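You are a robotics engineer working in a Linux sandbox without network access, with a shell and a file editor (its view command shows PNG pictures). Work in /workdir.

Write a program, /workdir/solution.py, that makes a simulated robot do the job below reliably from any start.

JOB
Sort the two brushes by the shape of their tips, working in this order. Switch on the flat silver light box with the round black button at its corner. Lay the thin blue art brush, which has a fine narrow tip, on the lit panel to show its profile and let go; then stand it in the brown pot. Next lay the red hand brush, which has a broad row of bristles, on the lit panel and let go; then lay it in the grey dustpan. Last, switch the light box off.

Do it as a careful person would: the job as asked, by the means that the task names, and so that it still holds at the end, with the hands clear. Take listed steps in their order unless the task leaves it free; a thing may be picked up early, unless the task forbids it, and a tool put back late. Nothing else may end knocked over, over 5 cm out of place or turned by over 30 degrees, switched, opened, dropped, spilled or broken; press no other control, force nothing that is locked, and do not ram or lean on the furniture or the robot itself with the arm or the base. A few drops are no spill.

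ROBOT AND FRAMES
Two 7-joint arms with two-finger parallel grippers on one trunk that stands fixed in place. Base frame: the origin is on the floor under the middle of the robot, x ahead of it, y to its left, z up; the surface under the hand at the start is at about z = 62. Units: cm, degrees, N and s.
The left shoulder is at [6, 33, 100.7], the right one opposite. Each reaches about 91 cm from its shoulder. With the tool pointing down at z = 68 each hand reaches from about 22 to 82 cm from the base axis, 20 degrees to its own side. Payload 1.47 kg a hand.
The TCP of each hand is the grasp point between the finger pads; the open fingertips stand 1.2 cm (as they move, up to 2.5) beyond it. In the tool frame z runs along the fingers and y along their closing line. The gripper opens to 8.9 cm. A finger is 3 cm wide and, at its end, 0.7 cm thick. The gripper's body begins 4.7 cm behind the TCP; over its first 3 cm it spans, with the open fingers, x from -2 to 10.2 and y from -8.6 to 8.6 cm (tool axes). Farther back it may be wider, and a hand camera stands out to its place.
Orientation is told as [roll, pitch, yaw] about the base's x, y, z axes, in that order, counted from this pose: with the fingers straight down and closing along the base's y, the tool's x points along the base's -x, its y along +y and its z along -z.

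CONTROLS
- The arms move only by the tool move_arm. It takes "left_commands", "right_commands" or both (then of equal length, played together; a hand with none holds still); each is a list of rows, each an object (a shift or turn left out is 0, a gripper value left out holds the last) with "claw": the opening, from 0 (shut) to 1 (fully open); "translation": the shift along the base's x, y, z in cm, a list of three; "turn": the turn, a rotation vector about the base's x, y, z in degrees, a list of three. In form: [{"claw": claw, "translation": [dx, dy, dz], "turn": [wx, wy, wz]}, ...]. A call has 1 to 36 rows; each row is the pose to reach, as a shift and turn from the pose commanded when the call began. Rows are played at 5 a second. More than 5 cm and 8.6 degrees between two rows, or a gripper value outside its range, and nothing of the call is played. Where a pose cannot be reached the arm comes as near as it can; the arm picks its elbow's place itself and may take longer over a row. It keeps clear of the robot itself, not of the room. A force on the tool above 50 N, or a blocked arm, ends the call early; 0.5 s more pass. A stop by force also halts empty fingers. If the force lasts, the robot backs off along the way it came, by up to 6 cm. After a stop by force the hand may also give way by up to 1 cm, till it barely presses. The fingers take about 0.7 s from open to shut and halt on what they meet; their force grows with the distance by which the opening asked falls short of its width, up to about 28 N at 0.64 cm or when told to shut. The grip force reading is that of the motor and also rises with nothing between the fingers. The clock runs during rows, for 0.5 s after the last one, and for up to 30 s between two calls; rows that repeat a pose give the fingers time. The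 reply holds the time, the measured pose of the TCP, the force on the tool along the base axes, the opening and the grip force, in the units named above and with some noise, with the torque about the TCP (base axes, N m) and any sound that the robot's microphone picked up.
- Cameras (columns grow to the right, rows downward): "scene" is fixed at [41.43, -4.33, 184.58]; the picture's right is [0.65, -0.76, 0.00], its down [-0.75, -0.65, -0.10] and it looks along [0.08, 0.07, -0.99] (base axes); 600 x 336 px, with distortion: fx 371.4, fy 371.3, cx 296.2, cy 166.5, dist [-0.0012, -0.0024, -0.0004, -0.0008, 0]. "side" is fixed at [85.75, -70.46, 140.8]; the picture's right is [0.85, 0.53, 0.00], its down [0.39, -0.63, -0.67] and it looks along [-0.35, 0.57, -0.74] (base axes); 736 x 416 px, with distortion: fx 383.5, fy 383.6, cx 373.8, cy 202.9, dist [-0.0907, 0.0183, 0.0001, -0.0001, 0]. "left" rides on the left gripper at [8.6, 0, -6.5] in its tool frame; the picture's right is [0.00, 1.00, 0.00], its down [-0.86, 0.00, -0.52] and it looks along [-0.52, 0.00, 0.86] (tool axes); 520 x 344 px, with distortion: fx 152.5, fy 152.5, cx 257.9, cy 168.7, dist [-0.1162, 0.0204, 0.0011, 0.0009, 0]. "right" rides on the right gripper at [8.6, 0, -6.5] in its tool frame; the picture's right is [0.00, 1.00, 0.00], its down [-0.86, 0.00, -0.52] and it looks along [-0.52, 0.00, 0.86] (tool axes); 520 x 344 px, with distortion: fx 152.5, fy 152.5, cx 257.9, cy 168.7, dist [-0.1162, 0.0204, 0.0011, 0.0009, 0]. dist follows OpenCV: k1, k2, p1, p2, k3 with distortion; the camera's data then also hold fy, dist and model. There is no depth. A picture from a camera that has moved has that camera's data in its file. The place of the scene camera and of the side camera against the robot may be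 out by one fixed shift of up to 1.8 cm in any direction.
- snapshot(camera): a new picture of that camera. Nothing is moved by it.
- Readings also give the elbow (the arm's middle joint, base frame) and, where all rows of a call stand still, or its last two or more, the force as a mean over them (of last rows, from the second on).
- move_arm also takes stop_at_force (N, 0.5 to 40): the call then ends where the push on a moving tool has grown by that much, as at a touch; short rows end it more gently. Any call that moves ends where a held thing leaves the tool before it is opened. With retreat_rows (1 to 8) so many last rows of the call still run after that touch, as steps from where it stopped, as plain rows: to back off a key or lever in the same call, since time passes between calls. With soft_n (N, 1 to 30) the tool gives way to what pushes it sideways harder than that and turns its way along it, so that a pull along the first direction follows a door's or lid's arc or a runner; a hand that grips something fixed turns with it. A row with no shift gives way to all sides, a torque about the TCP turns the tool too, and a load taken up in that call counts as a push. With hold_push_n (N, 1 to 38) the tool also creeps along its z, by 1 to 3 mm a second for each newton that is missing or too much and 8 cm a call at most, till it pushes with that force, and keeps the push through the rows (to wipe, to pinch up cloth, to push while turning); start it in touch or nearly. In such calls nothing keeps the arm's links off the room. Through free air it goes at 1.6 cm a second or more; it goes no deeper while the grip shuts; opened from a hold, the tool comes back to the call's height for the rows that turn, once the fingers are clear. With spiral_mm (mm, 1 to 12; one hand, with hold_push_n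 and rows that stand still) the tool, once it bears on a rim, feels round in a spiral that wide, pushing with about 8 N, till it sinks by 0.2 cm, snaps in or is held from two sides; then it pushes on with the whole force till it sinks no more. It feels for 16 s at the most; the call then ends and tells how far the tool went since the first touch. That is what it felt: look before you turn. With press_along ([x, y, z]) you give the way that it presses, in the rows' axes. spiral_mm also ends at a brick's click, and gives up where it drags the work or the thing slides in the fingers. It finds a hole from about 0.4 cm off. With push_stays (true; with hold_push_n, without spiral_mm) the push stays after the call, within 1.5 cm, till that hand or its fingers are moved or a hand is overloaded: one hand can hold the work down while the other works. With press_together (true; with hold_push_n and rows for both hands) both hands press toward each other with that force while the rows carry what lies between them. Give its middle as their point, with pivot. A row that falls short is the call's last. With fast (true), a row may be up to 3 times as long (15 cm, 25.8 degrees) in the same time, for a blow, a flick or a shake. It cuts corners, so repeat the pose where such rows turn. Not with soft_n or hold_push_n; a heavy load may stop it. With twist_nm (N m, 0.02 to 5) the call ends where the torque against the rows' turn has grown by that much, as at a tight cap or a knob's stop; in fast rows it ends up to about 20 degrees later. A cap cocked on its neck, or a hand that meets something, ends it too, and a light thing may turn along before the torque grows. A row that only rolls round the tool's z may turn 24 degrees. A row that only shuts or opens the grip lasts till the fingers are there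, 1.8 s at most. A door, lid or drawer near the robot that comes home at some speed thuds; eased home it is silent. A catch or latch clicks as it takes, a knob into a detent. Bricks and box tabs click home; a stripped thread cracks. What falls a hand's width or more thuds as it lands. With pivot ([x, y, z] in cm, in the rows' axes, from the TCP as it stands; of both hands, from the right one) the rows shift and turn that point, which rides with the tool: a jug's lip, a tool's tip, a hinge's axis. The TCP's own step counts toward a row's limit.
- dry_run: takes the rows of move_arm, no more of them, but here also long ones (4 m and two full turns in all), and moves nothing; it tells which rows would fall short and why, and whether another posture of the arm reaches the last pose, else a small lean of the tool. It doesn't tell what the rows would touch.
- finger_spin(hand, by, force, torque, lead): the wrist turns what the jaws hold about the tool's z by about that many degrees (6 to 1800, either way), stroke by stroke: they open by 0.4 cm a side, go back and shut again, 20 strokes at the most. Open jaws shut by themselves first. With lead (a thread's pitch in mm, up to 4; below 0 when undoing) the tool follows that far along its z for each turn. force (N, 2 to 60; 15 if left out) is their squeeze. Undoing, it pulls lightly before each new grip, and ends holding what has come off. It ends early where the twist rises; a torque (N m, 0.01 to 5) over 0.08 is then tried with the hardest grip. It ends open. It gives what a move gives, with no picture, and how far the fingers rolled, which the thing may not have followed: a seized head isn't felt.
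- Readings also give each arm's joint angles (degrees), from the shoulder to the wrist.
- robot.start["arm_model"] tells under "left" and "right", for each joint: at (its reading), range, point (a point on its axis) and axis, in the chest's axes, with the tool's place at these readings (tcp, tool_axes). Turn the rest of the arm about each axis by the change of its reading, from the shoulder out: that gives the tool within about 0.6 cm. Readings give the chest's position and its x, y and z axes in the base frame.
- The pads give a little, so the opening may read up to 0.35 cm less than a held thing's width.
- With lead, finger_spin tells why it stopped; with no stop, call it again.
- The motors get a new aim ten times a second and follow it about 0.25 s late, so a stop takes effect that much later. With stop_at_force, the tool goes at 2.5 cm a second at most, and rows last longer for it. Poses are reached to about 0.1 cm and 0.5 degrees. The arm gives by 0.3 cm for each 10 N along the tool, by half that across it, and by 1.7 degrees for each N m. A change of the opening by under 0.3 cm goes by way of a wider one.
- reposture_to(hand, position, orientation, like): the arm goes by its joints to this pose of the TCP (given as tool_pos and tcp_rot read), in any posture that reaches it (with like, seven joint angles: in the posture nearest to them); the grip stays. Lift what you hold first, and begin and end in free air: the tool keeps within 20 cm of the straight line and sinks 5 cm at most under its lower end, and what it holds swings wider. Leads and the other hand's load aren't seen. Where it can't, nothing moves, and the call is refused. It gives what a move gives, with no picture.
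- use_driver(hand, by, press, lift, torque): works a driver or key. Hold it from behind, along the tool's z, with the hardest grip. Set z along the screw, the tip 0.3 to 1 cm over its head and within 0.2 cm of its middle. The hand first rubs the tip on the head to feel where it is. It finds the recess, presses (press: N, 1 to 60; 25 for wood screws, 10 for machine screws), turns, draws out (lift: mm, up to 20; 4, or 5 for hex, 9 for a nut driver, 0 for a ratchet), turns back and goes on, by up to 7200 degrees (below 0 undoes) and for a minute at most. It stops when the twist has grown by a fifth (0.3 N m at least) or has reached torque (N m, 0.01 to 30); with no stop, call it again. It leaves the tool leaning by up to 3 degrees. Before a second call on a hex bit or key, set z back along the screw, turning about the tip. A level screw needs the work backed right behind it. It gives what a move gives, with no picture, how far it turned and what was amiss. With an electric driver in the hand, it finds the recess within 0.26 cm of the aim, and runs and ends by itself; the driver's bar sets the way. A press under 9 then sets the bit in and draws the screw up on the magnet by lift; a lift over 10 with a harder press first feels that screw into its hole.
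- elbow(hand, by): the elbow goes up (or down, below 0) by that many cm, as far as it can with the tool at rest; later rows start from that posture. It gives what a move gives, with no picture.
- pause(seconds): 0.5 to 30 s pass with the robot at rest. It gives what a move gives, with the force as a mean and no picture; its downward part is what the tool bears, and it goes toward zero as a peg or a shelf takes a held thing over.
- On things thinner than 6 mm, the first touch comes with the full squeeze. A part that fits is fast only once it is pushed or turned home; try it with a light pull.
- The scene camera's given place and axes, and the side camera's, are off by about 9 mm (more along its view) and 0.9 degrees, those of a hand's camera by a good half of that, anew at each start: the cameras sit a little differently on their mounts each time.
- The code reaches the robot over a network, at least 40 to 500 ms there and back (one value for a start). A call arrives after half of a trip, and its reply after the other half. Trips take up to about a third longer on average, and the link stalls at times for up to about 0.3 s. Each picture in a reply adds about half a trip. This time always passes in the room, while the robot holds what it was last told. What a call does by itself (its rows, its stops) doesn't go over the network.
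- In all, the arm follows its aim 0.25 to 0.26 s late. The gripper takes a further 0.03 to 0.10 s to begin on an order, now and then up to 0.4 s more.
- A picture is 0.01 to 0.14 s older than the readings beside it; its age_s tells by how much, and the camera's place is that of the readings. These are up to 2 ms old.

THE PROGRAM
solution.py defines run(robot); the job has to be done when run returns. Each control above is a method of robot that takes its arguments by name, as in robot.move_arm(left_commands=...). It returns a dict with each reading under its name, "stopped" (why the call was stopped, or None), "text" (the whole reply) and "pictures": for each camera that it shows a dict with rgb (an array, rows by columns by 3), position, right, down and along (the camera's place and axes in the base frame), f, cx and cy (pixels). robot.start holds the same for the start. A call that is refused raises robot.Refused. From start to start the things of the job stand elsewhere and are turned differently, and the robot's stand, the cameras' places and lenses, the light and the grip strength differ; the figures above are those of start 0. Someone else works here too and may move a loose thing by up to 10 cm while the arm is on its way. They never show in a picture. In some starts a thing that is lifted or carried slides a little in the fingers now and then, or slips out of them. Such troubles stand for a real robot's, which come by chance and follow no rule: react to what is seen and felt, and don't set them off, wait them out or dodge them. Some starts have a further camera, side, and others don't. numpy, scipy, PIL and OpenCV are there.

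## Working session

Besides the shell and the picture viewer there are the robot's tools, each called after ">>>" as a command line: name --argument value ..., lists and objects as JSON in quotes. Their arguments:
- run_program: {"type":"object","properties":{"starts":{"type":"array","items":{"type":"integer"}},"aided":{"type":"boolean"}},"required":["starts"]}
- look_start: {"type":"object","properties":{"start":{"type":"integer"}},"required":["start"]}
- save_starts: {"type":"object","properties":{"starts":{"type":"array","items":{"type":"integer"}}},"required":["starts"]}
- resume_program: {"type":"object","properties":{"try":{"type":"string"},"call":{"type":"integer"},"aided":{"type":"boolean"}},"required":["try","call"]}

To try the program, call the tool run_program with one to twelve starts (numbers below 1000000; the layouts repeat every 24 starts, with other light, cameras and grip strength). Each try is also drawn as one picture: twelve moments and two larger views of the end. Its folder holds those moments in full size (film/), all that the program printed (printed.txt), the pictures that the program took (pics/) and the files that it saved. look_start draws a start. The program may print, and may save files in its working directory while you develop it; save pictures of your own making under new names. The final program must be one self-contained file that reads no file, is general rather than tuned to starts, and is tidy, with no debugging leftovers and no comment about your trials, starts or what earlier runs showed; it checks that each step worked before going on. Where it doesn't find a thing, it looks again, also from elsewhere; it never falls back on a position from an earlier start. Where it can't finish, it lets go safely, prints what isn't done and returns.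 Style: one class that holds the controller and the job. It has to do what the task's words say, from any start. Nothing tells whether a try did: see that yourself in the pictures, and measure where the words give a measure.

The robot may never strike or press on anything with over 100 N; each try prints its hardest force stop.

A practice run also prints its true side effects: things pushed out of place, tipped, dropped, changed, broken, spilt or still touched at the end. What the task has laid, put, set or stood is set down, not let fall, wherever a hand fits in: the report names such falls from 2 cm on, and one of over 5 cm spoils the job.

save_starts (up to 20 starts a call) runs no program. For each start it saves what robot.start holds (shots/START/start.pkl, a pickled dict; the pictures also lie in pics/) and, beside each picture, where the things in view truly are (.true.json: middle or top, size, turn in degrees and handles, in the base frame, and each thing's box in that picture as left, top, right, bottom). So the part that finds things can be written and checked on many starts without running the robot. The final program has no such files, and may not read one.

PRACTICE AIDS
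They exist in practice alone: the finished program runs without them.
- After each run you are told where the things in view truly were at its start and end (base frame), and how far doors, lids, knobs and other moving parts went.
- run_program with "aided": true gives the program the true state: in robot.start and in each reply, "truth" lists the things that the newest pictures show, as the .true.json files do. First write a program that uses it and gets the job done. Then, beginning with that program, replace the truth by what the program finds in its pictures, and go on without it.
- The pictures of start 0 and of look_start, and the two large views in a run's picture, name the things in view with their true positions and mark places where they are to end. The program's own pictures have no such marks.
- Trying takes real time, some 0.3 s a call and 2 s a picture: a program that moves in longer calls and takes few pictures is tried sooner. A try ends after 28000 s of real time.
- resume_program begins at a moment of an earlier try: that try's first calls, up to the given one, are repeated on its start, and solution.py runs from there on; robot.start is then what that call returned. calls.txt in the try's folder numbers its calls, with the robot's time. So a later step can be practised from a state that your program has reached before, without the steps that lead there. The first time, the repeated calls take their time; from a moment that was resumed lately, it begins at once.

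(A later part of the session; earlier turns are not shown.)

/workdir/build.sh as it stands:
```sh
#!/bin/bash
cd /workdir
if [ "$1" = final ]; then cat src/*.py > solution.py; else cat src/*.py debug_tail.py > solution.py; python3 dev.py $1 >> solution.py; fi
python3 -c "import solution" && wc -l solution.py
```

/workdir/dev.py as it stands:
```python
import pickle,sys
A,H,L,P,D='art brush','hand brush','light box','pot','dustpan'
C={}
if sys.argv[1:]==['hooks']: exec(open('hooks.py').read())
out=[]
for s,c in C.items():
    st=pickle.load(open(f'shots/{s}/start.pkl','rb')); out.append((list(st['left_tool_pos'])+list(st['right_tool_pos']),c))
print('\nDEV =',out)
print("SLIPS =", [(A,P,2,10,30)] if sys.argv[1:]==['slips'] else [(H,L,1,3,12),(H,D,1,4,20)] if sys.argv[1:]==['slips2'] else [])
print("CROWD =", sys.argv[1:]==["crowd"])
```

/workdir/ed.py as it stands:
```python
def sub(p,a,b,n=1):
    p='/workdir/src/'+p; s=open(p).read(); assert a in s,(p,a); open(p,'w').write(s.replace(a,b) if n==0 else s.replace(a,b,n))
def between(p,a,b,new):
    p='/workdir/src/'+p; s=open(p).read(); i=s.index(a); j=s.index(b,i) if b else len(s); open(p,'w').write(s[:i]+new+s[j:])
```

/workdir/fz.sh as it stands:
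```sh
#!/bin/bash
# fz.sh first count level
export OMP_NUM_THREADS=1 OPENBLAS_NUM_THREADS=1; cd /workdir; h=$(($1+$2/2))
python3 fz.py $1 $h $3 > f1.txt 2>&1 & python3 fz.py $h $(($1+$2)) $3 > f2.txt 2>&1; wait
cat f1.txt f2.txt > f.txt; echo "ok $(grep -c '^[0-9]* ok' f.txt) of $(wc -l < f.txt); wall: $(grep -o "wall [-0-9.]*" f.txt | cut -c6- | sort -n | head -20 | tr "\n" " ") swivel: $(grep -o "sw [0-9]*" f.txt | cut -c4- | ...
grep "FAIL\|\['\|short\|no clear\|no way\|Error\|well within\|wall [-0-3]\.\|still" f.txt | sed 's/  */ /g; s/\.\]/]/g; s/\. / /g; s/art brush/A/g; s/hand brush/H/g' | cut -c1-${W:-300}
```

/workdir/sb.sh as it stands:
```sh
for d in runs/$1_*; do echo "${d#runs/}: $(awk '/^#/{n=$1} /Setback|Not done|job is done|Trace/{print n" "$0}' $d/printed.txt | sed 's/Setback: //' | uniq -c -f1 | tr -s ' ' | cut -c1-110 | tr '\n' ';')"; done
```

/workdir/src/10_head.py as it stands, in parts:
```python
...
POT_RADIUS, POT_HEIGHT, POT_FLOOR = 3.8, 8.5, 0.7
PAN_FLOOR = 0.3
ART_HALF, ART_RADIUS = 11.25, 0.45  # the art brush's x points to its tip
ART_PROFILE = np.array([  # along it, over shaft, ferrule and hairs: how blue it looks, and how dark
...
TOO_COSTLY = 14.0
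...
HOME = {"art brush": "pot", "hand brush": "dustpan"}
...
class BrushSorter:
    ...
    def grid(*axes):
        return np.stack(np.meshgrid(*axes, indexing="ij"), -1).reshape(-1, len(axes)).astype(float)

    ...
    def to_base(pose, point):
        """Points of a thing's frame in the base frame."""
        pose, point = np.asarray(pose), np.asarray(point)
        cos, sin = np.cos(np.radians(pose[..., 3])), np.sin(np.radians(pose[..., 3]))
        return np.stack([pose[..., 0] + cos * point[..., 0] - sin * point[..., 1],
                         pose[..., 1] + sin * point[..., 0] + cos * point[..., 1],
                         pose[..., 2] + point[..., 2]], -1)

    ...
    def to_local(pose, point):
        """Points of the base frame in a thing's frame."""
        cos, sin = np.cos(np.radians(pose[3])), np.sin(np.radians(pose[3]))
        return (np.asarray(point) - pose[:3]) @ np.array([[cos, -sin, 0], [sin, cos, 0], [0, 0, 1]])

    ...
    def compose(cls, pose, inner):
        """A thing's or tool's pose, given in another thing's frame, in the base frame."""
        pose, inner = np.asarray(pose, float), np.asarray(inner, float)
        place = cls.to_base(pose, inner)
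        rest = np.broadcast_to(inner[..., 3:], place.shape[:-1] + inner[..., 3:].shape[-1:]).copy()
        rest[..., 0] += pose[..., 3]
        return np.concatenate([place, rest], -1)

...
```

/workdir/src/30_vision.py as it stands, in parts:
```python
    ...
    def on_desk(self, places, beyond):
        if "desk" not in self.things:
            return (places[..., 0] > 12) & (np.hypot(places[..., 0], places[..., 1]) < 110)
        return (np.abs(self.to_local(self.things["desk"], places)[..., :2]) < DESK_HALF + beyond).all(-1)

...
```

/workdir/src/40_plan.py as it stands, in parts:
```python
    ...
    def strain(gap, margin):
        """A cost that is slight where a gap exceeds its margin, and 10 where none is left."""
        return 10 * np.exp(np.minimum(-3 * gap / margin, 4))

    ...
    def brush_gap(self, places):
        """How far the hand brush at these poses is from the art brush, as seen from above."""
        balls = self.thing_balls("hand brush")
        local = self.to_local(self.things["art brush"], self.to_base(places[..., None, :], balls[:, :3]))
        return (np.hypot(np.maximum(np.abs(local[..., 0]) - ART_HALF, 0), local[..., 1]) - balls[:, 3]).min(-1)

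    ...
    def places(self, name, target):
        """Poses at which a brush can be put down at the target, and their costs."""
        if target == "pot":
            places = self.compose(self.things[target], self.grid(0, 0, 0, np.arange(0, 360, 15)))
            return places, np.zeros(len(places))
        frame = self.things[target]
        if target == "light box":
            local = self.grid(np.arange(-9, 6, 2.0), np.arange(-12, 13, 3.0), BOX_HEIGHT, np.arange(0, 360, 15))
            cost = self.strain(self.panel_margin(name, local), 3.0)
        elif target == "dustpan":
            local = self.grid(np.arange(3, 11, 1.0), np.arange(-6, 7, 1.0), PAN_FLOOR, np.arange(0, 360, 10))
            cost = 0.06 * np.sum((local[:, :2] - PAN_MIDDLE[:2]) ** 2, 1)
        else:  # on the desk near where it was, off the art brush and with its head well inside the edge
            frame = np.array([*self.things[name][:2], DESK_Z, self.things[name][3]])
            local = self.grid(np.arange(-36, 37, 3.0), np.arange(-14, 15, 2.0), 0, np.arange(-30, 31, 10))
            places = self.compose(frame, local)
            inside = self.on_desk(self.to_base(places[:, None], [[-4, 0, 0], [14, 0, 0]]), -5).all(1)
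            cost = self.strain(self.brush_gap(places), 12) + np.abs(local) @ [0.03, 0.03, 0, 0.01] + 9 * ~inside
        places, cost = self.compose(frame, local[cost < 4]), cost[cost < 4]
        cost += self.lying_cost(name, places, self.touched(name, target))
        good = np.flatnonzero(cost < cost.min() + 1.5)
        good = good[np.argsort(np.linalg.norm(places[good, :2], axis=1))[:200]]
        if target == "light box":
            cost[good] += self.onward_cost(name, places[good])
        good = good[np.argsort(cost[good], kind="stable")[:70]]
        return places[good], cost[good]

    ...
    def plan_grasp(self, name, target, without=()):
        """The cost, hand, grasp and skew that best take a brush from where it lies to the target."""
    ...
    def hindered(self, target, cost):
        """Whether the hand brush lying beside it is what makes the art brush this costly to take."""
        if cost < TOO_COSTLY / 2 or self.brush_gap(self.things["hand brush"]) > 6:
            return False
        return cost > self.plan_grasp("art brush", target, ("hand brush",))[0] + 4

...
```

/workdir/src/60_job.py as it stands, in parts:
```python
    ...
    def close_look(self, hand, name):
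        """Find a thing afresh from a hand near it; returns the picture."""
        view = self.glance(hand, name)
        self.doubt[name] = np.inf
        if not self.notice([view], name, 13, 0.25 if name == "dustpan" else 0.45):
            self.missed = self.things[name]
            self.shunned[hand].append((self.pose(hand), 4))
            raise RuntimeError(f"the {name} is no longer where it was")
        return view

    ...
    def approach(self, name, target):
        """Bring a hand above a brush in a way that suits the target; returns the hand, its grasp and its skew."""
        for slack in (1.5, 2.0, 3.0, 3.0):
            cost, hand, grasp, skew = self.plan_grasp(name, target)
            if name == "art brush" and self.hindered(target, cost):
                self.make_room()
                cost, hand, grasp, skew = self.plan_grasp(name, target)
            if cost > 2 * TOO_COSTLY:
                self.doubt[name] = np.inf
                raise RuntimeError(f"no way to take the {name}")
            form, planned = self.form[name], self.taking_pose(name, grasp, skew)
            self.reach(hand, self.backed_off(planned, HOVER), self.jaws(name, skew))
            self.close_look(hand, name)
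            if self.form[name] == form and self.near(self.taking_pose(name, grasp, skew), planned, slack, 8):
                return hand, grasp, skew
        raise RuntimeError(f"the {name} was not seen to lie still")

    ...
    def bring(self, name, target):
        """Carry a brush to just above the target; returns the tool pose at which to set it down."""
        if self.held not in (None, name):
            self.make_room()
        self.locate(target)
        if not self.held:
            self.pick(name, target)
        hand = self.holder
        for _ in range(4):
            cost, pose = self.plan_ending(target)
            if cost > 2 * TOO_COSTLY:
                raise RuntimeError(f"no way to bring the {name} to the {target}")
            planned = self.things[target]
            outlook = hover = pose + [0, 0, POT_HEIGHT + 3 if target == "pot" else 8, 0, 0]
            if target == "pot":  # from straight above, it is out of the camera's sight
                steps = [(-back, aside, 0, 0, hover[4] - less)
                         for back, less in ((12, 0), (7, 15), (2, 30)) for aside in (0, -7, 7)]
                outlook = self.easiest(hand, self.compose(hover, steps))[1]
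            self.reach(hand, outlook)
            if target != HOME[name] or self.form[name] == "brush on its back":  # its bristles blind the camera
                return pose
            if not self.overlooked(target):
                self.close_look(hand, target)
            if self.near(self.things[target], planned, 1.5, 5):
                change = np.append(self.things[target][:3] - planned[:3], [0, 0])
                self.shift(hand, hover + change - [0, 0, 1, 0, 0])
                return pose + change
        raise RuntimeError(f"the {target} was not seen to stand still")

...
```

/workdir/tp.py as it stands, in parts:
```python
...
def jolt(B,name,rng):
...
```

```bash
cd /workdir && cat > /tmp/e.py <<'EOF'
from ed import *
sub('40_plan.py',"""        else:  # on the desk near where it was, off the art brush and with its head well inside the edge
""","""        else:  # on the desk near where it was: off the art brush, its head inside the edge and off the pan's lip
""")
sub('40_plan.py',"""np.arange(-14, 15, 2.0), 0, np.arange(-30, 31, 10))
            places = self.compose(frame, local)
            inside = self.on_desk(self.to_base(places[:, None], [[-4, 0, 0], [14, 0, 0]]), -5).all(1)
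            cost = self.strain(self.brush_gap(places), 12) + np.abs(local) @ [0.03, 0.03, 0, 0.01] + 9 * ~inside
""","""np.arange(-10, 11, 2.0), 0, np.arange(-30, 31, 10))
            places = self.compose(frame, local)
            head = self.to_base(places[:, None], self.grid([-4, 2, 8, 14], 0, 0))
            off_pan = (np.abs(self.to_local(self.things["dustpan"], head)[..., :2]) > PAN_HALF + 3).any(-1)
            free = (self.on_desk(head, -5) & off_pan).all(1)
            cost = self.strain(self.brush_gap(places), 12) + np.abs(local) @ [0.03, 0.03, 0, 0.01] + 9 * ~free
""")
sub('10_head.py',"""PAN_FLOOR = 0.3
""","""PAN_HALF, PAN_FLOOR = np.array([17.3, 12.2]), 0.3
""")
sub('60_job.py',"""0.25 if name == "dustpan" else 0.45""","""0.35 if name == "dustpan" else 0.45""")
sub('60_job.py',"""            if cost > 2 * TOO_COSTLY:
                raise RuntimeError(f"no way to bring""","""            if cost > 2 * TOO_COSTLY:
                if target == HOME[name]:
                    self.doubt[target] = np.inf
                raise RuntimeError(f"no way to bring""")
sub('60_job.py',"""            if target != HOME[name] or self.form[name] == "brush on its back":  # its bristles blind the camera
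""","""            if target != HOME[name] or self.form[name] != name:  # a brush that has rolled over blinds the camera
""")
EOF
PYTHONPATH=. python3 /tmp/e.py && cat > t35.py <<'EOF'
# art brush put close beside the hand brush: is there a way to make room?
import sys; from fz import *
np.set_printoptions(precision=1,suppress=True,linewidth=200)
for seed in range(int(sys.argv[1]),int(sys.argv[2])):
    B=F(seed,0); rng=B.rng
    for _ in range(400):
        H=B.T['hand brush']; keep=B.T['art brush'].copy()
        base=B.compose(H,[rng.uniform(-18,18),rng.uniform(-8,8),0,rng.uniform(0,360)])
        B.things={**B.T}; B.form=dict(B.TF)
        if B.jolt('art brush',base,0,0.1,1,'art brush') and B.T['art brush'][2]<63:
            B.things={**B.T}
            if B.brush_gap(H)<2.5: break
        B.T['art brush']=keep
    B.things={**B.T,'robot':np.zeros(4)}; B.solids['lamp']=(5.0,[(0,0,1,0,0,9,8)])
    c=B.plan_grasp('art brush','light box')[0]; h=B.hindered('light box',c); txt=''
    if h:
        try:
            r=B.plan_grasp('hand brush','desk')[0]; pl,k=B.places('hand brush','desk'); B.things['hand brush']=pl[0]
            txt=f"room {r:.1f} {pl[0]} gap {B.brush_gap(pl[0]):.1f} then {B.plan_grasp('art brush','light box')[0]:.1f}"
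        except ValueError as e: txt='NO PLACE'
    print(seed,B.T['art brush'],H,f'{c:.1f}',h,txt,flush=True)
EOF
export OMP_NUM_THREADS=1 OPENBLAS_NUM_THREADS=1; (python3 t35.py 0 36 > f1.txt 2>&1 & python3 t35.py 36 72 > f2.txt 2>&1; wait); cat f1.txt f2.txt | sed 's/  */ /g; s/ 62\. / /g' | cut -c1-150
```

```text
Traceback (most recent call last):
 File "/workdir/t35.py", line 10, in <module>
 if B.jolt('art brush',base,0,0.1,1,'art brush') and B.T['art brush'][2]<63:
 ~~~~~~^^^^^^^^^^^^^^^^^^^^^^^^^^^^^^^^^^^^^^
 File "/workdir/fz.py", line 89, in jolt
 if B.crowding(balls[None],(name,'light box') if on else (name,))[0]<4: B.T[name]=p; B.TF[name]=form; return True
 ~~~~~~~~~~^^^^^^^^^^^^^^^^^^^^^^^^^^^^^^^^^^^^^^^^^^^^^^^^^^^
 File "<string>", line 697, in crowding
KeyError: 'lamp'
Traceback (most recent call last):
 File "/workdir/t35.py", line 10, in <module>
 if B.jolt('art brush',base,0,0.1,1,'art brush') and B.T['art brush'][2]<63:
 ~~~~~~^^^^^^^^^^^^^^^^^^^^^^^^^^^^^^^^^^^^^^
 File "/workdir/fz.py", line 89, in jolt
 if B.crowding(balls[None],(name,'light box') if on else (name,))[0]<4: B.T[name]=p; B.TF[name]=form; return True
 ~~~~~~~~~~^^^^^^^^^^^^^^^^^^^^^^^^^^^^^^^^^^^^^^^^^^^^^^^^^^^
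 File "<string>", line 697, in crowding
KeyError: 'lamp'
```

```bash
cd /workdir && sed -i "s/B=F(seed,0); rng=B.rng/B=F(seed,0); rng=B.rng; B.solids['lamp']=(5.0,[(0,0,1,0,0,9,8)])/" t35.py
export OMP_NUM_THREADS=1 OPENBLAS_NUM_THREADS=1; (python3 t35.py 0 30 > f1.txt 2>&1 & python3 t35.py 30 60 > f2.txt 2>&1; wait); cat f1.txt f2.txt | sed 's/  */ /g; s/ 62\. / /g' | cut -c1-150
```

```text
0 [ 36.6 0.5 621.9] [ 41.5 3.5 271. ] 13.2 True room 2.2 [ 46.9 36.6 271. ] gap 13.6 then 1.8
1 [ 45.2 15.5 429.4] [ 46.4 3.2 270.9] 11.7 True room 1.9 [ 50.6 -8.7 240.9] gap 13.6 then 2.8
2 [ 55.7 -7.1 444.6] [ 51. -7. 269.6] 20.6 True room 2.8 [ 49.2 29. 269.6] gap 12.9 then 5.1
3 [ 46.7 13.4 594.8] [ 46.1 2.8 269.9] 13.7 True room 2.3 [ 52.1 -0.2 239.9] gap 9.9 then 2.0
4 [ 47.7 14. 470.3] [ 51.1 -1.9 269.9] 8.0 True room 2.5 [ 57.1 -7.9 239.9] gap 9.2 then 3.1
5 [ 48. -24.2 202.8] [ 46.1 -11.9 112.7] 8.4 True room 1.8 [ 48.4 8.6 112.7] gap 16.0 then 2.7
6 [ 55.2 19.3 590.7] [ 54.7 4.3 259.8] 12.6 True room 1.6 [ 56. -11.2 239.8] gap 16.6 then 4.0
7 [ 43.8 13.7 467.3] [ 46.2 -2. 270.2] 8.2 True room 1.8 [ 46.3 -26. 270.2] gap 14.8 then 2.6
8 [ 54.1 -5.4 474. ] [ 48.3 -7.3 268.1] 13.0 True room 3.1 [ 51.5 28.6 288.1] gap 11.5 then 2.8
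9 [ 44.9 18.4 304.5] [ 46.3 2.8 269.9] 9.1 True room 1.7 [ 46.3 -21.2 269.9] gap 16.8 then 2.1
10 [ 43. 15.2 610.2] [ 46.1 2.7 270.1] 6.7 False 
11 [ 46. 16.2 487.8] [ 46.2 2.8 270.4] 8.7 True room 2.2 [ 46.2 -3.2 300.4] gap 8.9 then 2.0
12 [ 46.4 2.2 601.8] [ 46. -7.5 270.5] 16.1 True room 1.9 [ 52.1 -19.5 240.5] gap 14.2 then 1.7
13 [ 39.2 7.1 619.2] [ 45.7 -0.5 279.2] 8.5 True room 2.6 [ 47.7 -0.2 259.2] gap 8.0 then 2.5
14 [ 42.3 -28.9 326.9] [ 36.6 -18.7 79.6] 13.3 True room 1.8 [41.4 7.9 79.6] gap 17.7 then 7.7
15 [ 23.7 -46.6 225.9] [ 31.7 -33.9 223.7] 7.6 False 
16 [ 44.9 3.7 476.5] [ 37.7 -4.3 260.9] 8.1 True room 3.3 [ 41.1 -7.9 290.9] gap 6.1 then 3.6
17 [ 44.2 7.9 412.8] [ 41.5 -5. 275. ] 8.4 True room 2.2 [ 49.7 -7.3 245. ] gap 9.6 then 2.5
18 [ 54.5 0.5 287.4] [ 50.2 -7.6 269.8] 15.8 True room 2.3 [ 48.1 -31.5 269.8] gap 11.6 then 4.3
19 [ 49.1 3.8 481.2] [ 46.1 -2.2 270.6] 15.9 True room 2.0 [ 46.4 -23.2 300.6] gap 15.0 then 2.6
20 [ 53.5 2.2 454.2] [ 49.7 -1.4 258.8] inf True room 2.3 [ 44. -9.4 278.8] gap 8.5 then 16.9
21 [ 48.1 29.6 446.5] [ 46.7 12. 268.2] 9.3 True room 2.0 [ 40.1 -5.8 288.2] gap 15.2 then 2.7
22 [ 48. -0.3 291.3] [ 51.5 -18.8 258.3] 10.6 True room 1.6 [ 60.7 -23.7 238.3] gap 12.9 then 4.1
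23 [ 46. 15.5 428.4] [ 46.2 2.9 270.4] 9.0 True room 1.9 [ 50.3 -6. 240.4] gap 11.6 then 2.7
24 [ 38.5 15.8 425.2] [ 41.5 3.5 271. ] 9.4 True room 1.7 [ 47.6 -2.4 241. ] gap 14.1 then 2.4
25 [ 51. 17.3 611.7] [ 46.4 3.2 270.9] 12.6 True room 2.6 [ 50.6 -8.7 240.9] gap 9.0 then 2.2
26 [ 55.5 -0.1 472.4] [ 51. -7. 269.6] 19.9 True room 2.9 [ 50.9 -13. 299.6] gap 7.2 then 4.5
27 [ 41.4 9.6 432.7] [ 46.1 2.8 269.9] 17.9 True room 2.1 [ 52.1 2.8 249.9] gap 10.0 then 2.3
28 [ 51.2 4.9 410.4] [ 51.1 -1.9 269.9] 15.9 True room 2.5 [ 57.1 -7.9 239.9] gap 9.3 then 3.4
29 [ 52.3 -26.8 298.7] [ 46.1 -11.9 112.7] 8.4 True room 1.9 [ 48.4 8.6 112.7] gap 13.8 then 2.8
30 [ 55.3 13.8 293.8] [ 54.7 4.3 259.8] 14.8 True room 2.0 [ 50.1 -10.1 289.8] gap 12.3 then 4.9
31 [ 51.9 -7.3 615.8] [ 46.2 -2. 270.2] 20.6 True room 2.5 [ 50.1 31. 260.2] gap 14.8 then 3.0
32 [ 46.5 6.3 282.7] [ 48.3 -7.3 268.1] 11.2 True room 3.5 [ 53.5 28.6 288.1] gap 10.7 then 3.9
33 [ 49.2 15. 285. ] [ 46.3 2.8 269.9] 8.3 True room 2.0 [ 44.3 -21.2 279.9] gap 14.9 then 1.9
34 [ 44.4 19.1 455.7] [ 46.1 2.7 270.1] 7.6 True room 3.1 [ 52.1 2.7 250.1] gap 6.7 then 1.9
35 [ 44.7 9.7 613.1] [ 46.2 2.8 270.4] 31.6 True room 2.7 [ 52.2 -0.1 250.4] gap 8.1 then 2.2
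36 [ 52.1 -19.1 464.6] [ 46. -7.5 270.5] 4.7 False 
37 [ 39. 10.1 611.3] [ 45.7 -0.5 279.2] 5.4 False 
38 [ 38.3 -34.8 98.3] [ 36.6 -18.7 79.6] 7.9 True room 1.8 [41.4 7.9 79.6] gap 17.7 then 2.6
39 [ 35. -29. 379.8] [ 31.7 -33.9 223.7] 442.7 True room 3.0 [ 25.5 -53.6 213.7] gap 15.7 then 4.0
40 [ 43.4 0.1 290.7] [ 37.7 -4.3 260.9] 11.5 True room 4.1 [ 41.4 31.5 290.9] gap 9.5 then 3.0
41 [ 47.3 11.6 615.5] [ 41.5 -5. 275. ] 2.8 False 
42 [ 48.4 6.5 291.2] [ 50.2 -7.6 269.8] 10.2 True room 2.1 [ 48.1 -31.5 269.8] gap 14.0 then 4.4
43 [ 41.7 1.1 273.2] [ 46.1 -2.2 270.6] 23.2 True room 2.1 [ 56.4 -23.1 260.6] gap 14.8 then 3.1
44 [ 50.4 14.2 270.8] [ 49.7 -1.4 258.8] 10.2 True room 2.7 [ 44.6 -6.5 288.8] gap 7.5 then 3.5
45 [ 47. 27.1 585.5] [ 46.7 12. 268.2] 10.6 True room 1.8 [ 46.1 -6. 248.2] gap 16.3 then 2.2
46 [ 48.1 -17.7 422.5] [ 51.5 -18.8 258.3] 17.2 True room 1.6 [ 60.7 -23.7 248.3] gap 11.6 then 3.3
47 [ 50.3 -5.7 437.6] [ 46.2 2.9 270.4] 16.2 True room 2.2 [ 46. 29.9 260.4] gap 13.5 then 2.7
48 [ 38. -8.6 453.7] [ 41.5 3.5 271. ] 4.5 False 
49 [ 47.5 9.1 296.7] [ 46.4 3.2 270.9] 28.6 True room 3.4 [ 45.8 39.2 300.9] gap 11.8 then 3.0
50 [ 47.3 -6.3 624.2] [ 51. -7. 269.6] 37.7 True room 2.6 [ 51.2 29. 289.6] gap 12.5 then 5.1
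51 [ 50.8 18.2 615. ] [ 46.1 2.8 269.9] 9.0 True room 3.6 [ 52.1 -0.2 239.9] gap 6.1 then 2.5
52 [ 52.4 13.4 460.8] [ 51.1 -1.9 269.9] 9.3 True room 3.7 [ 57.1 -7.9 239.9] gap 6.1 then 3.0
53 [ 49.8 -29.4 232.2] [ 46.1 -11.9 112.7] 7.5 True room 1.7 [43.4 -0. 82.7] gap 15.3 then 2.9
54 [ 56.8 14.1 287.5] [ 54.7 4.3 259.8] 17.5 True room 2.0 [ 50.1 -10.1 289.8] gap 12.9 then 5.5
55 [ 47.3 8.2 466.6] [ 46.2 -2. 270.2] 12.3 True room 2.2 [ 44.3 -26. 280.2] gap 12.4 then 2.4
56 [ 52.4 -20.8 414.2] [ 48.3 -7.3 268.1] 4.9 False 
57 [ 46.7 18. 269.5] [ 46.3 2.8 269.9] 8.7 True room 1.9 [ 46.3 -21.2 269.9] gap 13.7 then 1.8
58 [ 47.8 8.3 481.2] [ 46.1 2.7 270.1] 13.2 True room 3.2 [ 52.1 38.7 270.1] gap 11.3 then 1.8
59 [ 42.3 12. 427.8] [ 46.2 2.8 270.4] 12.2 True room 1.7 [ 50.2 -0.1 250.4] gap 10.1 then 2.0
```

```bash
cd /workdir && ./build.sh crowd && cp -r src bak/src_1810 && (nohup ./fz.sh 0 48 2 > fz2.out 2>&1 &)
```

```text
1583 solution.py
```

>>> run_program --starts '[9,33,13,14,16,17,18,20,21,22,23,96]' --aided true

```text
start 9: the program ran to its end; ended at 321 s after 117 calls; force stops 0; side effects: none; picture: runs/041_start9/film.png
truly, at the start (base frame, cm): light box power button middle [58.0, -6.5, 64.2], slid to -0.0 (shut 0.0, open 0.2); art brush middle [37.5, 4.2, 62.5], turned 90.0 degrees; light box top top [72.9, 10.0, 64.2], turned -90.0 degrees; brush water pot middle [50.9, 49.8, 66.2], turned 131.0 degrees; hand brush middle [46.0, 3.1, 65.9], turned -90.0 degrees; dustpan middle [81.6, -30.4, 65.2], turned 162.0 degrees; paper blending stump middle [66.0, 43.0, 62.7], turned -90.0 degrees; light box middle [72.0, 10.0, 63.1], turned -90.0 degrees; desk lamp middle [80.5, 40.0, 84.8], turned -65.0 degrees; top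 plan chest drawer middle [65.5, 7.0, 53.2], slid to 0.0 (shut 0.0, open 61.3)
truly, at the end (base frame, cm): light box power button middle [58.0, -6.5, 64.2], slid to -0.0 (shut 0.0, open 0.2); art brush middle [51.7, 53.5, 71.9], turned 73.0 degrees; light box top top [72.9, 10.0, 64.2], turned -90.0 degrees; brush water pot middle [50.9, 49.8, 66.2], turned 131.0 degrees; hand brush middle [73.0, -28.0, 66.3], turned -146.0 degrees; dustpan middle [81.6, -30.4, 65.2], turned 162.0 degrees; cotton rag middle [38.5, -66.4, 80.3], its own corners [[26.5, -55.3, 80.3], [27.0, -76.9, 80.4], [48.9, -76.6, 80.3], [48.5, -55.1, 80.5]], 100% lying open
truly, parts that move: light box power button slides from 0 (shut) to 2 (open) mm: -0 at the start, -0 to 1.3 on the way, -0 at the end; top plan chest drawer slides from 0 (shut) to 613 (open) mm: 0 at the start, 0 to 0 on the way, 0 at the end; second plan chest drawer slides from 0 (shut) to 613 (open) mm: 0 at the start, 0 to 0 on the way, 0 at the end; third plan chest drawer slides from 0 (shut) to 613 (open) mm: 0 at the start, 0 to 0 on the way, 0 at the end; fourth plan chest drawer slides from 0 (shut) to 613 (open) mm: 0 at the start, 0 to 0 on the way, 0 at the end; desk lamp switch slides from 0 (shut) to 2 (open) mm: -0 at the start, -0 to -0 on the way, -0 at the end

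start 33: the program ran to its end; ended at 298 s after 114 calls; force stops 0; side effects: none; picture: runs/041_start33/film.png
truly, at the start (base frame, cm): light box power button middle [58.0, -6.5, 64.2], slid to -0.0 (shut 0.0, open 0.2); art brush middle [37.5, 4.2, 62.5], turned 90.0 degrees; light box top top [72.9, 10.0, 64.2], turned -90.0 degrees; brush water pot middle [50.9, 49.8, 66.2], turned 131.0 degrees; hand brush middle [46.0, 3.1, 65.9], turned -90.0 degrees; dustpan middle [81.6, -30.4, 65.2], turned 162.0 degrees; light box middle [72.0, 10.0, 63.1], turned -90.0 degrees; paper blending stump middle [66.0, 43.0, 62.7], turned -90.0 degrees; top plan chest drawer middle [65.5, 7.0, 53.2], slid to 0.0 (shut 0.0, open 61.3)
truly, at the end (base frame, cm): light box power button middle [58.0, -6.5, 64.2], slid to -0.0 (shut 0.0, open 0.2); art brush middle [51.7, 53.5, 71.8], turned 77.0 degrees; light box top top [72.9, 10.0, 64.2], turned -90.0 degrees; brush water pot middle [50.9, 49.8, 66.2], turned 131.0 degrees; hand brush middle [73.2, -29.1, 66.3], turned -146.0 degrees; dustpan middle [81.6, -30.4, 65.2], turned 162.0 degrees; cotton rag middle [38.5, -66.4, 80.3], its own corners [[26.5, -55.3, 80.3], [27.0, -76.9, 80.4], [48.9, -76.6, 80.3], [48.5, -55.1, 80.5]], 100% lying open
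truly, parts that move: light box power button slides from 0 (shut) to 2 (open) mm: -0 at the start, -0 to 1.3 on the way, -0 at the end; top plan chest drawer slides from 0 (shut) to 613 (open) mm: 0 at the start, 0 to 0 on the way, 0 at the end; second plan chest drawer slides from 0 (shut) to 613 (open) mm: 0 at the start, 0 to 0 on the way, 0 at the end; third plan chest drawer slides from 0 (shut) to 613 (open) mm: 0 at the start, 0 to 0 on the way, 0 at the end; fourth plan chest drawer slides from 0 (shut) to 613 (open) mm: 0 at the start, 0 to 0 on the way, 0 at the end; desk lamp switch slides from 0 (shut) to 2 (open) mm: -0 at the start, -0 to -0 on the way, -0 at the end

start 13: the program ran to its end; ended at 352 s after 130 calls; force stops 0; side effects: none; picture: runs/041_start13/film.png
truly, at the start (base frame, cm): light box power button middle [53.0, -11.5, 64.2], slid to -0.0 (shut 0.0, open 0.2); art brush middle [34.3, 25.5, 62.5], turned -89.0 degrees; light box top top [67.9, 5.0, 64.2], turned -90.0 degrees; brush water pot middle [47.0, 44.7, 66.2], turned 112.0 degrees; hand brush middle [45.5, -0.1, 65.9], turned -81.0 degrees; dustpan middle [53.7, -31.9, 65.2], turned 4.0 degrees; paper blending stump middle [61.0, 38.0, 62.7], turned -90.0 degrees; desk lamp middle [75.5, 35.0, 84.8], turned -65.0 degrees; light box middle [67.0, 5.0, 63.1], turned -90.0 degrees
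truly, at the end (base frame, cm): light box power button middle [53.0, -11.5, 64.2], slid to -0.0 (shut 0.0, open 0.2); art brush middle [48.9, 47.9, 71.8], turned 61.0 degrees; light box top top [67.9, 5.0, 64.2], turned -90.0 degrees; brush water pot middle [47.0, 44.7, 66.2], turned 112.0 degrees; hand brush middle [58.9, -28.2, 66.3], turned -107.0 degrees; dustpan middle [53.7, -31.9, 65.2], turned 4.0 degrees
truly, parts that move: light box power button slides from 0 (shut) to 2 (open) mm: -0 at the start, -0 to 1.4 on the way, -0 at the end; top plan chest drawer slides from 0 (shut) to 613 (open) mm: 0 at the start, 0 to 0 on the way, 0 at the end; second plan chest drawer slides from 0 (shut) to 613 (open) mm: 0 at the start, 0 to 0 on the way, 0 at the end; desk lamp switch slides from 0 (shut) to 2 (open) mm: -0 at the start, -0 to -0 on the way, -0 at the end

start 14: the program ran to its end; ended at 431 s after 150 calls; force stops 0; side effects: none; picture: runs/041_start14/film.png
truly, at the start (base frame, cm): light box power button middle [53.0, -16.5, 64.2], slid to -0.0 (shut 0.0, open 0.2); art brush middle [37.8, 21.8, 62.5], turned -135.0 degrees; light box top top [67.9, 0.0, 64.2], turned -90.0 degrees; brush water pot middle [42.2, 38.3, 66.2], turned -36.0 degrees; hand brush middle [36.2, -18.7, 65.9], turned 80.0 degrees; dustpan middle [65.1, -37.2, 65.2], turned -6.0 degrees; light box middle [67.0, 0.0, 63.1], turned -90.0 degrees; paper blending stump middle [61.0, 33.0, 62.7], turned -90.0 degrees; desk lamp middle [75.5, 30.0, 84.8], turned -65.0 degrees; top plan chest drawer middle [60.5, -3.0, 53.2], slid to 0.0 (shut 0.0, open 61.3)
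truly, at the end (base frame, cm): light box power button middle [53.0, -16.5, 64.2], slid to -0.0 (shut 0.0, open 0.2); art brush middle [42.0, 42.0, 71.8], turned 92.0 degrees; light box top top [67.9, 0.0, 64.2], turned -90.0 degrees; brush water pot middle [42.2, 38.3, 66.2], turned -36.0 degrees; hand brush middle [71.7, -41.1, 66.3], turned 113.0 degrees; dustpan middle [65.1, -37.2, 65.2], turned -6.0 degrees
truly, parts that move: light box power button slides from 0 (shut) to 2 (open) mm: -0 at the start, -0 to 1.5 on the way, -0 at the end; top plan chest drawer slides from 0 (shut) to 613 (open) mm: 0 at the start, 0 to 0 on the way, 0 at the end; second plan chest drawer slides from 0 (shut) to 613 (open) mm: 0 at the start, 0 to 0 on the way, 0 at the end; third plan chest drawer slides from 0 (shut) to 613 (open) mm: 0 at the start, 0 to 0 on the way, 0 at the end; desk lamp switch slides from 0 (shut) to 2 (open) mm: -0 at the start, -0 to -0 on the way, -0 at the end; fourth plan chest drawer slides from 0 (shut) to 613 (open) mm: 0 at the start, 0 to 0 on the way, 0 at the end

start 16: the program ran to its end; ended at 334 s after 121 calls; force stops 0; side effects: none; picture: runs/041_start16/film.png
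truly, at the start (base frame, cm): light box power button middle [53.0, -16.5, 64.2], slid to -0.0 (shut 0.0, open 0.2); art brush middle [35.8, 24.6, 62.5], turned -121.0 degrees; light box top top [67.9, 0.0, 64.2], turned -90.0 degrees; brush water pot middle [48.4, 38.0, 66.2], turned 19.0 degrees; hand brush middle [37.7, -4.0, 65.9], turned -99.0 degrees; dustpan middle [59.2, -37.0, 65.2], turned 0.0 degrees; paper blending stump middle [61.0, 33.0, 62.7], turned -90.0 degrees; desk lamp middle [75.5, 30.0, 84.8], turned -65.0 degrees; light box middle [67.0, 0.0, 63.1], turned -90.0 degrees; desk lamp switch middle [84.0, 28.8, 64.2], slid to -0.0 (shut 0.0, open 0.2)
truly, at the end (base frame, cm): light box power button middle [53.0, -16.5, 64.2], slid to -0.0 (shut 0.0, open 0.2); art brush middle [49.7, 41.5, 71.8], turned 71.0 degrees; light box top top [67.9, 0.0, 64.2], turned -90.0 degrees; brush water pot middle [48.4, 38.0, 66.2], turned 19.0 degrees; hand brush middle [64.5, -33.4, 66.3], turned -110.0 degrees; dustpan middle [59.2, -37.0, 65.2], turned 0.0 degrees
truly, parts that move: light box power button slides from 0 (shut) to 2 (open) mm: -0 at the start, -0 to 1.4 on the way, -0 at the end; desk lamp switch slides from 0 (shut) to 2 (open) mm: -0 at the start, -0 to -0 on the way, -0 at the end; top plan chest drawer slides from 0 (shut) to 613 (open) mm: 0 at the start, 0 to 0 on the way, 0 at the end; second plan chest drawer slides from 0 (shut) to 613 (open) mm: 0 at the start, 0 to 0 on the way, 0 at the end

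start 17: the program ran to its end; ended at 290 s after 107 calls; force stops 0; side effects: none; picture: runs/041_start17/film.png
truly, at the start (base frame, cm): light box power button middle [58.0, -16.5, 64.2], slid to -0.0 (shut 0.0, open 0.2); art brush middle [51.8, 14.1, 62.5], turned -101.0 degrees; light box top top [72.9, 0.0, 64.2], turned -90.0 degrees; brush water pot middle [45.9, 32.6, 66.2], turned 96.0 degrees; hand brush middle [41.8, -4.6, 65.9], turned -86.0 degrees; dustpan middle [64.2, -37.0, 65.2], turned 0.0 degrees
truly, at the end (base frame, cm): light box power button middle [58.0, -16.5, 64.2], slid to -0.0 (shut 0.0, open 0.2); art brush middle [46.9, 36.2, 71.9], turned 75.0 degrees; light box top top [72.9, 0.0, 64.2], turned -90.0 degrees; brush water pot middle [45.9, 32.6, 66.2], turned 96.0 degrees; hand brush middle [69.2, -33.3, 66.3], turned -110.0 degrees; dustpan middle [64.2, -37.0, 65.2], turned 0.0 degrees
truly, parts that move: light box power button slides from 0 (shut) to 2 (open) mm: -0 at the start, -0 to 1.4 on the way, -0 at the end; top plan chest drawer slides from 0 (shut) to 613 (open) mm: 0 at the start, 0 to 0 on the way, 0 at the end; second plan chest drawer slides from 0 (shut) to 613 (open) mm: 0 at the start, 0 to 0 on the way, 0 at the end; third plan chest drawer slides from 0 (shut) to 613 (open) mm: 0 at the start, 0 to 0 on the way, 0 at the end; desk lamp switch slides from 0 (shut) to 2 (open) mm: -0 at the start, -0 to -0 on the way, -0 at the end

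start 18: the program ran to its end; ended at 366 s after 128 calls; force stops 0; side effects: none; picture: runs/041_start18/film.png
truly, at the start (base frame, cm): light box power button middle [63.0, -16.5, 64.2], slid to -0.0 (shut 0.0, open 0.2); art brush middle [44.8, 5.4, 62.5], turned 87.0 degrees; light box top top [77.9, 0.0, 64.2], turned -90.0 degrees; brush water pot middle [46.4, 39.3, 66.2], turned 12.0 degrees; hand brush middle [51.0, -6.9, 65.9], turned -90.0 degrees; dustpan middle [69.2, -37.0, 65.2], turned 0.0 degrees
truly, at the end (base frame, cm): light box power button middle [63.0, -16.5, 64.2], slid to -0.0 (shut 0.0, open 0.2); art brush middle [46.5, 43.6, 72.3], turned 89.0 degrees; light box top top [77.9, 0.0, 64.2], turned -90.0 degrees; brush water pot middle [46.4, 39.3, 66.2], turned 12.0 degrees; hand brush middle [74.9, -33.9, 66.3], turned -110.0 degrees; dustpan middle [69.2, -37.0, 65.2], turned 0.0 degrees
truly, parts that move: light box power button slides from 0 (shut) to 2 (open) mm: -0 at the start, -0 to 1.4 on the way, -0 at the end; top plan chest drawer slides from 0 (shut) to 613 (open) mm: 0 at the start, 0 to 0 on the way, 0 at the end; second plan chest drawer slides from 0 (shut) to 613 (open) mm: 0 at the start, 0 to 0 on the way, 0 at the end; third plan chest drawer slides from 0 (shut) to 613 (open) mm: 0 at the start, 0 to 0 on the way, 0 at the end; desk lamp switch slides from 0 (shut) to 2 (open) mm: -0 at the start, -0 to -0 on the way, -0 at the end

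start 20: the program ran to its end; ended at 275 s after 107 calls; force stops 0; side effects: none; picture: runs/041_start20/film.png
truly, at the start (base frame, cm): light box power button middle [58.0, -16.5, 64.2], slid to -0.0 (shut 0.0, open 0.2); art brush middle [43.0, 15.0, 62.5], turned -90.0 degrees; light box top top [72.9, 0.0, 64.2], turned -90.0 degrees; brush water pot middle [54.1, 36.9, 66.2], turned 6.0 degrees; hand brush middle [49.7, -1.3, 65.9], turned -102.0 degrees; dustpan middle [55.1, -41.4, 65.2], turned -8.0 degrees; paper blending stump middle [66.0, 33.0, 62.7], turned -90.0 degrees; light box middle [72.0, 0.0, 63.1], turned -90.0 degrees; desk lamp middle [80.5, 30.0, 84.8], turned -65.0 degrees
truly, at the end (base frame, cm): light box power button middle [58.0, -16.5, 64.2], slid to -0.0 (shut 0.0, open 0.2); art brush middle [57.2, 39.9, 72.4], turned 43.0 degrees; light box top top [72.9, 0.0, 64.2], turned -90.0 degrees; brush water pot middle [54.1, 36.9, 66.2], turned 6.0 degrees; hand brush middle [60.3, -38.6, 66.3], turned -119.0 degrees; dustpan middle [55.1, -41.4, 65.2], turned -8.0 degrees
truly, parts that move: light box power button slides from 0 (shut) to 2 (open) mm: -0 at the start, -0 to 1.4 on the way, -0 at the end; top plan chest drawer slides from 0 (shut) to 613 (open) mm: 0 at the start, 0 to 0 on the way, 0 at the end; second plan chest drawer slides from 0 (shut) to 613 (open) mm: 0 at the start, 0 to 0 on the way, 0 at the end; third plan chest drawer slides from 0 (shut) to 613 (open) mm: 0 at the start, 0 to 0 on the way, 0 at the end; desk lamp switch slides from 0 (shut) to 2 (open) mm: -0 at the start, -0 to -0 on the way, -0 at the end

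start 21: the program ran to its end; ended at 335 s after 126 calls; force stops 0; side effects: none; picture: runs/041_start21/film.png
truly, at the start (base frame, cm): light box power button middle [53.0, -11.5, 64.2], slid to -0.0 (shut 0.0, open 0.2); art brush middle [38.0, 20.0, 62.5], turned -90.0 degrees; light box top top [67.9, 5.0, 64.2], turned -90.0 degrees; brush water pot middle [43.1, 45.0, 66.2], turned 151.0 degrees; hand brush middle [46.9, 12.7, 65.9], turned -93.0 degrees; dustpan middle [49.6, -37.4, 65.2], turned 179.0 degrees; paper blending stump middle [61.0, 38.0, 62.7], turned -90.0 degrees; desk lamp middle [75.5, 35.0, 84.8], turned -65.0 degrees; light box middle [67.0, 5.0, 63.1], turned -90.0 degrees; top plan chest drawer middle [60.5, 2.0, 53.2], slid to 0.0 (shut 0.0, open 61.3)
truly, at the end (base frame, cm): light box power button middle [53.0, -11.5, 64.2], slid to -0.0 (shut 0.0, open 0.2); art brush middle [44.0, 48.6, 71.9], turned 78.0 degrees; light box top top [67.9, 5.0, 64.2], turned -90.0 degrees; brush water pot middle [43.1, 45.0, 66.2], turned 151.0 degrees; hand brush middle [44.9, -33.9, 66.3], turned -70.0 degrees; dustpan middle [49.6, -37.4, 65.2], turned 179.0 degrees
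truly, parts that move: light box power button slides from 0 (shut) to 2 (open) mm: -0 at the start, -0 to 1.4 on the way, -0 at the end; top plan chest drawer slides from 0 (shut) to 613 (open) mm: 0 at the start, 0 to 0 on the way, 0 at the end; second plan chest drawer slides from 0 (shut) to 613 (open) mm: 0 at the start, 0 to 0 on the way, 0 at the end; third plan chest drawer slides from 0 (shut) to 613 (open) mm: 0 at the start, 0 to 0 on the way, 0 at the end; desk lamp switch slides from 0 (shut) to 2 (open) mm: -0 at the start, -0 to -0 on the way, -0 at the end; fourth plan chest drawer slides from 0 (shut) to 613 (open) mm: 0 at the start, 0 to 0 on the way, 0 at the end

start 22: the program ran to its end; ended at 375 s after 144 calls; force stops 0; side effects: none; picture: runs/041_start22/film.png
truly, at the start (base frame, cm): light box power button middle [63.0, -11.5, 64.2], slid to -0.0 (shut 0.0, open 0.2); art brush middle [44.6, 10.5, 62.5], turned 84.0 degrees; light box top top [77.9, 5.0, 64.2], turned -90.0 degrees; brush water pot middle [52.5, 38.0, 66.2], turned -135.0 degrees; hand brush middle [51.5, -18.8, 65.9], turned -102.0 degrees; dustpan middle [81.9, -33.8, 65.2], turned -173.0 degrees; cotton rag middle [43.4, -71.4, 80.3], its own corners [[31.5, -60.3, 80.3], [32.0, -81.9, 80.4], [53.9, -81.6, 80.3], [53.5, -60.1, 80.5]], 100% lying open
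truly, at the end (base frame, cm): light box power button middle [63.0, -11.5, 64.2], slid to -0.0 (shut 0.0, open 0.2); art brush middle [52.4, 41.7, 71.9], turned 91.0 degrees; light box top top [77.9, 5.0, 64.2], turned -90.0 degrees; brush water pot middle [52.5, 38.0, 66.2], turned -135.0 degrees; hand brush middle [74.4, -31.4, 66.3], turned -52.0 degrees; dustpan middle [81.9, -33.8, 65.2], turned -173.0 degrees
truly, parts that move: light box power button slides from 0 (shut) to 2 (open) mm: -0 at the start, -0 to 1.4 on the way, -0 at the end; top plan chest drawer slides from 0 (shut) to 613 (open) mm: 0 at the start, 0 to 0 on the way, 0 at the end; second plan chest drawer slides from 0 (shut) to 613 (open) mm: 0 at the start, 0 to 0 on the way, 0 at the end; third plan chest drawer slides from 0 (shut) to 613 (open) mm: 0 at the start, 0 to 0 on the way, 0 at the end; desk lamp switch slides from 0 (shut) to 2 (open) mm: -0 at the start, -0 to -0 on the way, -0 at the end

start 23: the program ran to its end; ended at 338 s after 127 calls; force stops 0; side effects: none; picture: runs/041_start23/film.png
truly, at the start (base frame, cm): light box power button middle [58.0, -6.5, 64.2], slid to -0.0 (shut 0.0, open 0.2); art brush middle [43.0, 25.0, 62.5], turned -90.0 degrees; light box top top [72.9, 10.0, 64.2], turned -90.0 degrees; brush water pot middle [45.9, 52.1, 66.2], turned 82.0 degrees; hand brush middle [46.0, 3.1, 65.9], turned -90.0 degrees; dustpan middle [63.2, -32.4, 65.2], turned 1.0 degrees
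truly, at the end (base frame, cm): light box power button middle [58.0, -6.5, 64.2], slid to -0.0 (shut 0.0, open 0.2); art brush middle [46.6, 55.8, 71.8], turned 80.0 degrees; light box top top [72.9, 10.0, 64.2], turned -90.0 degrees; brush water pot middle [45.9, 52.1, 66.2], turned 82.0 degrees; hand brush middle [68.0, -28.5, 66.3], turned -109.0 degrees; dustpan middle [63.2, -32.4, 65.2], turned 1.0 degrees
truly, parts that move: light box power button slides from 0 (shut) to 2 (open) mm: -0 at the start, -0 to 1.3 on the way, -0 at the end; top plan chest drawer slides from 0 (shut) to 613 (open) mm: 0 at the start, 0 to 0 on the way, 0 at the end; second plan chest drawer slides from 0 (shut) to 613 (open) mm: 0 at the start, 0 to 0 on the way, 0 at the end; third plan chest drawer slides from 0 (shut) to 613 (open) mm: 0 at the start, 0 to 0 on the way, 0 at the end; desk lamp switch slides from 0 (shut) to 2 (open) mm: -0 at the start, -0 to -0 on the way, -0 at the end

start 96: the program ran to its end; ended at 282 s after 111 calls; force stops 0; side effects: none; picture: runs/041_start96/film.png
truly, at the start (base frame, cm): light box power button middle [53.0, -6.5, 64.2], slid to -0.0 (shut 0.0, open 0.2); art brush middle [46.4, 25.3, 62.5], turned 81.0 degrees; light box top top [67.9, 10.0, 64.2], turned -90.0 degrees; brush water pot middle [38.5, 52.8, 66.2], turned -123.0 degrees; hand brush middle [41.0, 3.1, 65.9], turned -90.0 degrees; dustpan middle [58.5, -30.3, 65.2], turned -13.0 degrees; light box middle [67.0, 10.0, 63.1], turned -90.0 degrees; paper blending stump middle [61.0, 43.0, 62.7], turned -90.0 degrees
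truly, at the end (base frame, cm): light box power button middle [53.0, -6.5, 64.2], slid to -0.0 (shut 0.0, open 0.2); art brush middle [39.1, 56.5, 71.8], turned 83.0 degrees; light box top top [67.9, 10.0, 64.2], turned -90.0 degrees; brush water pot middle [38.5, 52.8, 66.2], turned -123.0 degrees; hand brush middle [63.9, -27.7, 66.3], turned -123.0 degrees; dustpan middle [58.5, -30.3, 65.2], turned -13.0 degrees
truly, parts that move: light box power button slides from 0 (shut) to 2 (open) mm: -0 at the start, -0 to 1.4 on the way, -0 at the end; top plan chest drawer slides from 0 (shut) to 613 (open) mm: 0 at the start, 0 to 0 on the way, 0 at the end; second plan chest drawer slides from 0 (shut) to 613 (open) mm: 0 at the start, 0 to 0 on the way, 0 at the end; desk lamp switch slides from 0 (shut) to 2 (open) mm: -0 at the start, -0 to -0 on the way, -0 at the end
```

```bash
cd /workdir && ./sb.sh 041 | cut -c1-400; grep -c "hindered.*True" runs/041_*/printed.txt | sed 's/runs.041_//; s/.printed.txt//' | tr '\n' ' '; echo; grep -h "set_down" runs/041_*/printed.txt | grep -o "> [-0-9.]*" | cut -c3-7 | sort -n | awk '{a[NR]=$1} END{print NR, a[1], a[int(NR/2)], a[NR-5],a[NR-4],a[NR-3],a[NR-2],a[NR-1], a[NR]}'; grep -l "brush on its" runs/041_*/printed.txt; sleep 120; cat fz2.out
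```

```text
041_start13:  1 #130 The job is done.;
041_start14:  2 #84 no way to take the hand brush; 1 #110 the hand brush is not between the fingers; 1 #150 The job is done.;
041_start16:  1 #121 The job is done.;
041_start17:  1 #107 The job is done.;
041_start18:  1 #128 The job is done.;
041_start20:  1 #107 The job is done.;
041_start21:  1 #126 The job is done.;
041_start22:  1 #144 The job is done.;
041_start23:  1 #127 The job is done.;
041_start33:  1 #114 The job is done.;
041_start9:  1 #117 The job is done.;
041_start96:  1 #70 the art brush is not in the fingers; 1 #111 The job is done.;
start13:1 start14:0 start16:1 start17:0 start18:1 start20:0 start21:1 start22:1 start23:1 start33:1 start9:1 start96:1 
68 -0.17 0.033 0.396 0.419 0.470 0.490 0.704 0.872
```

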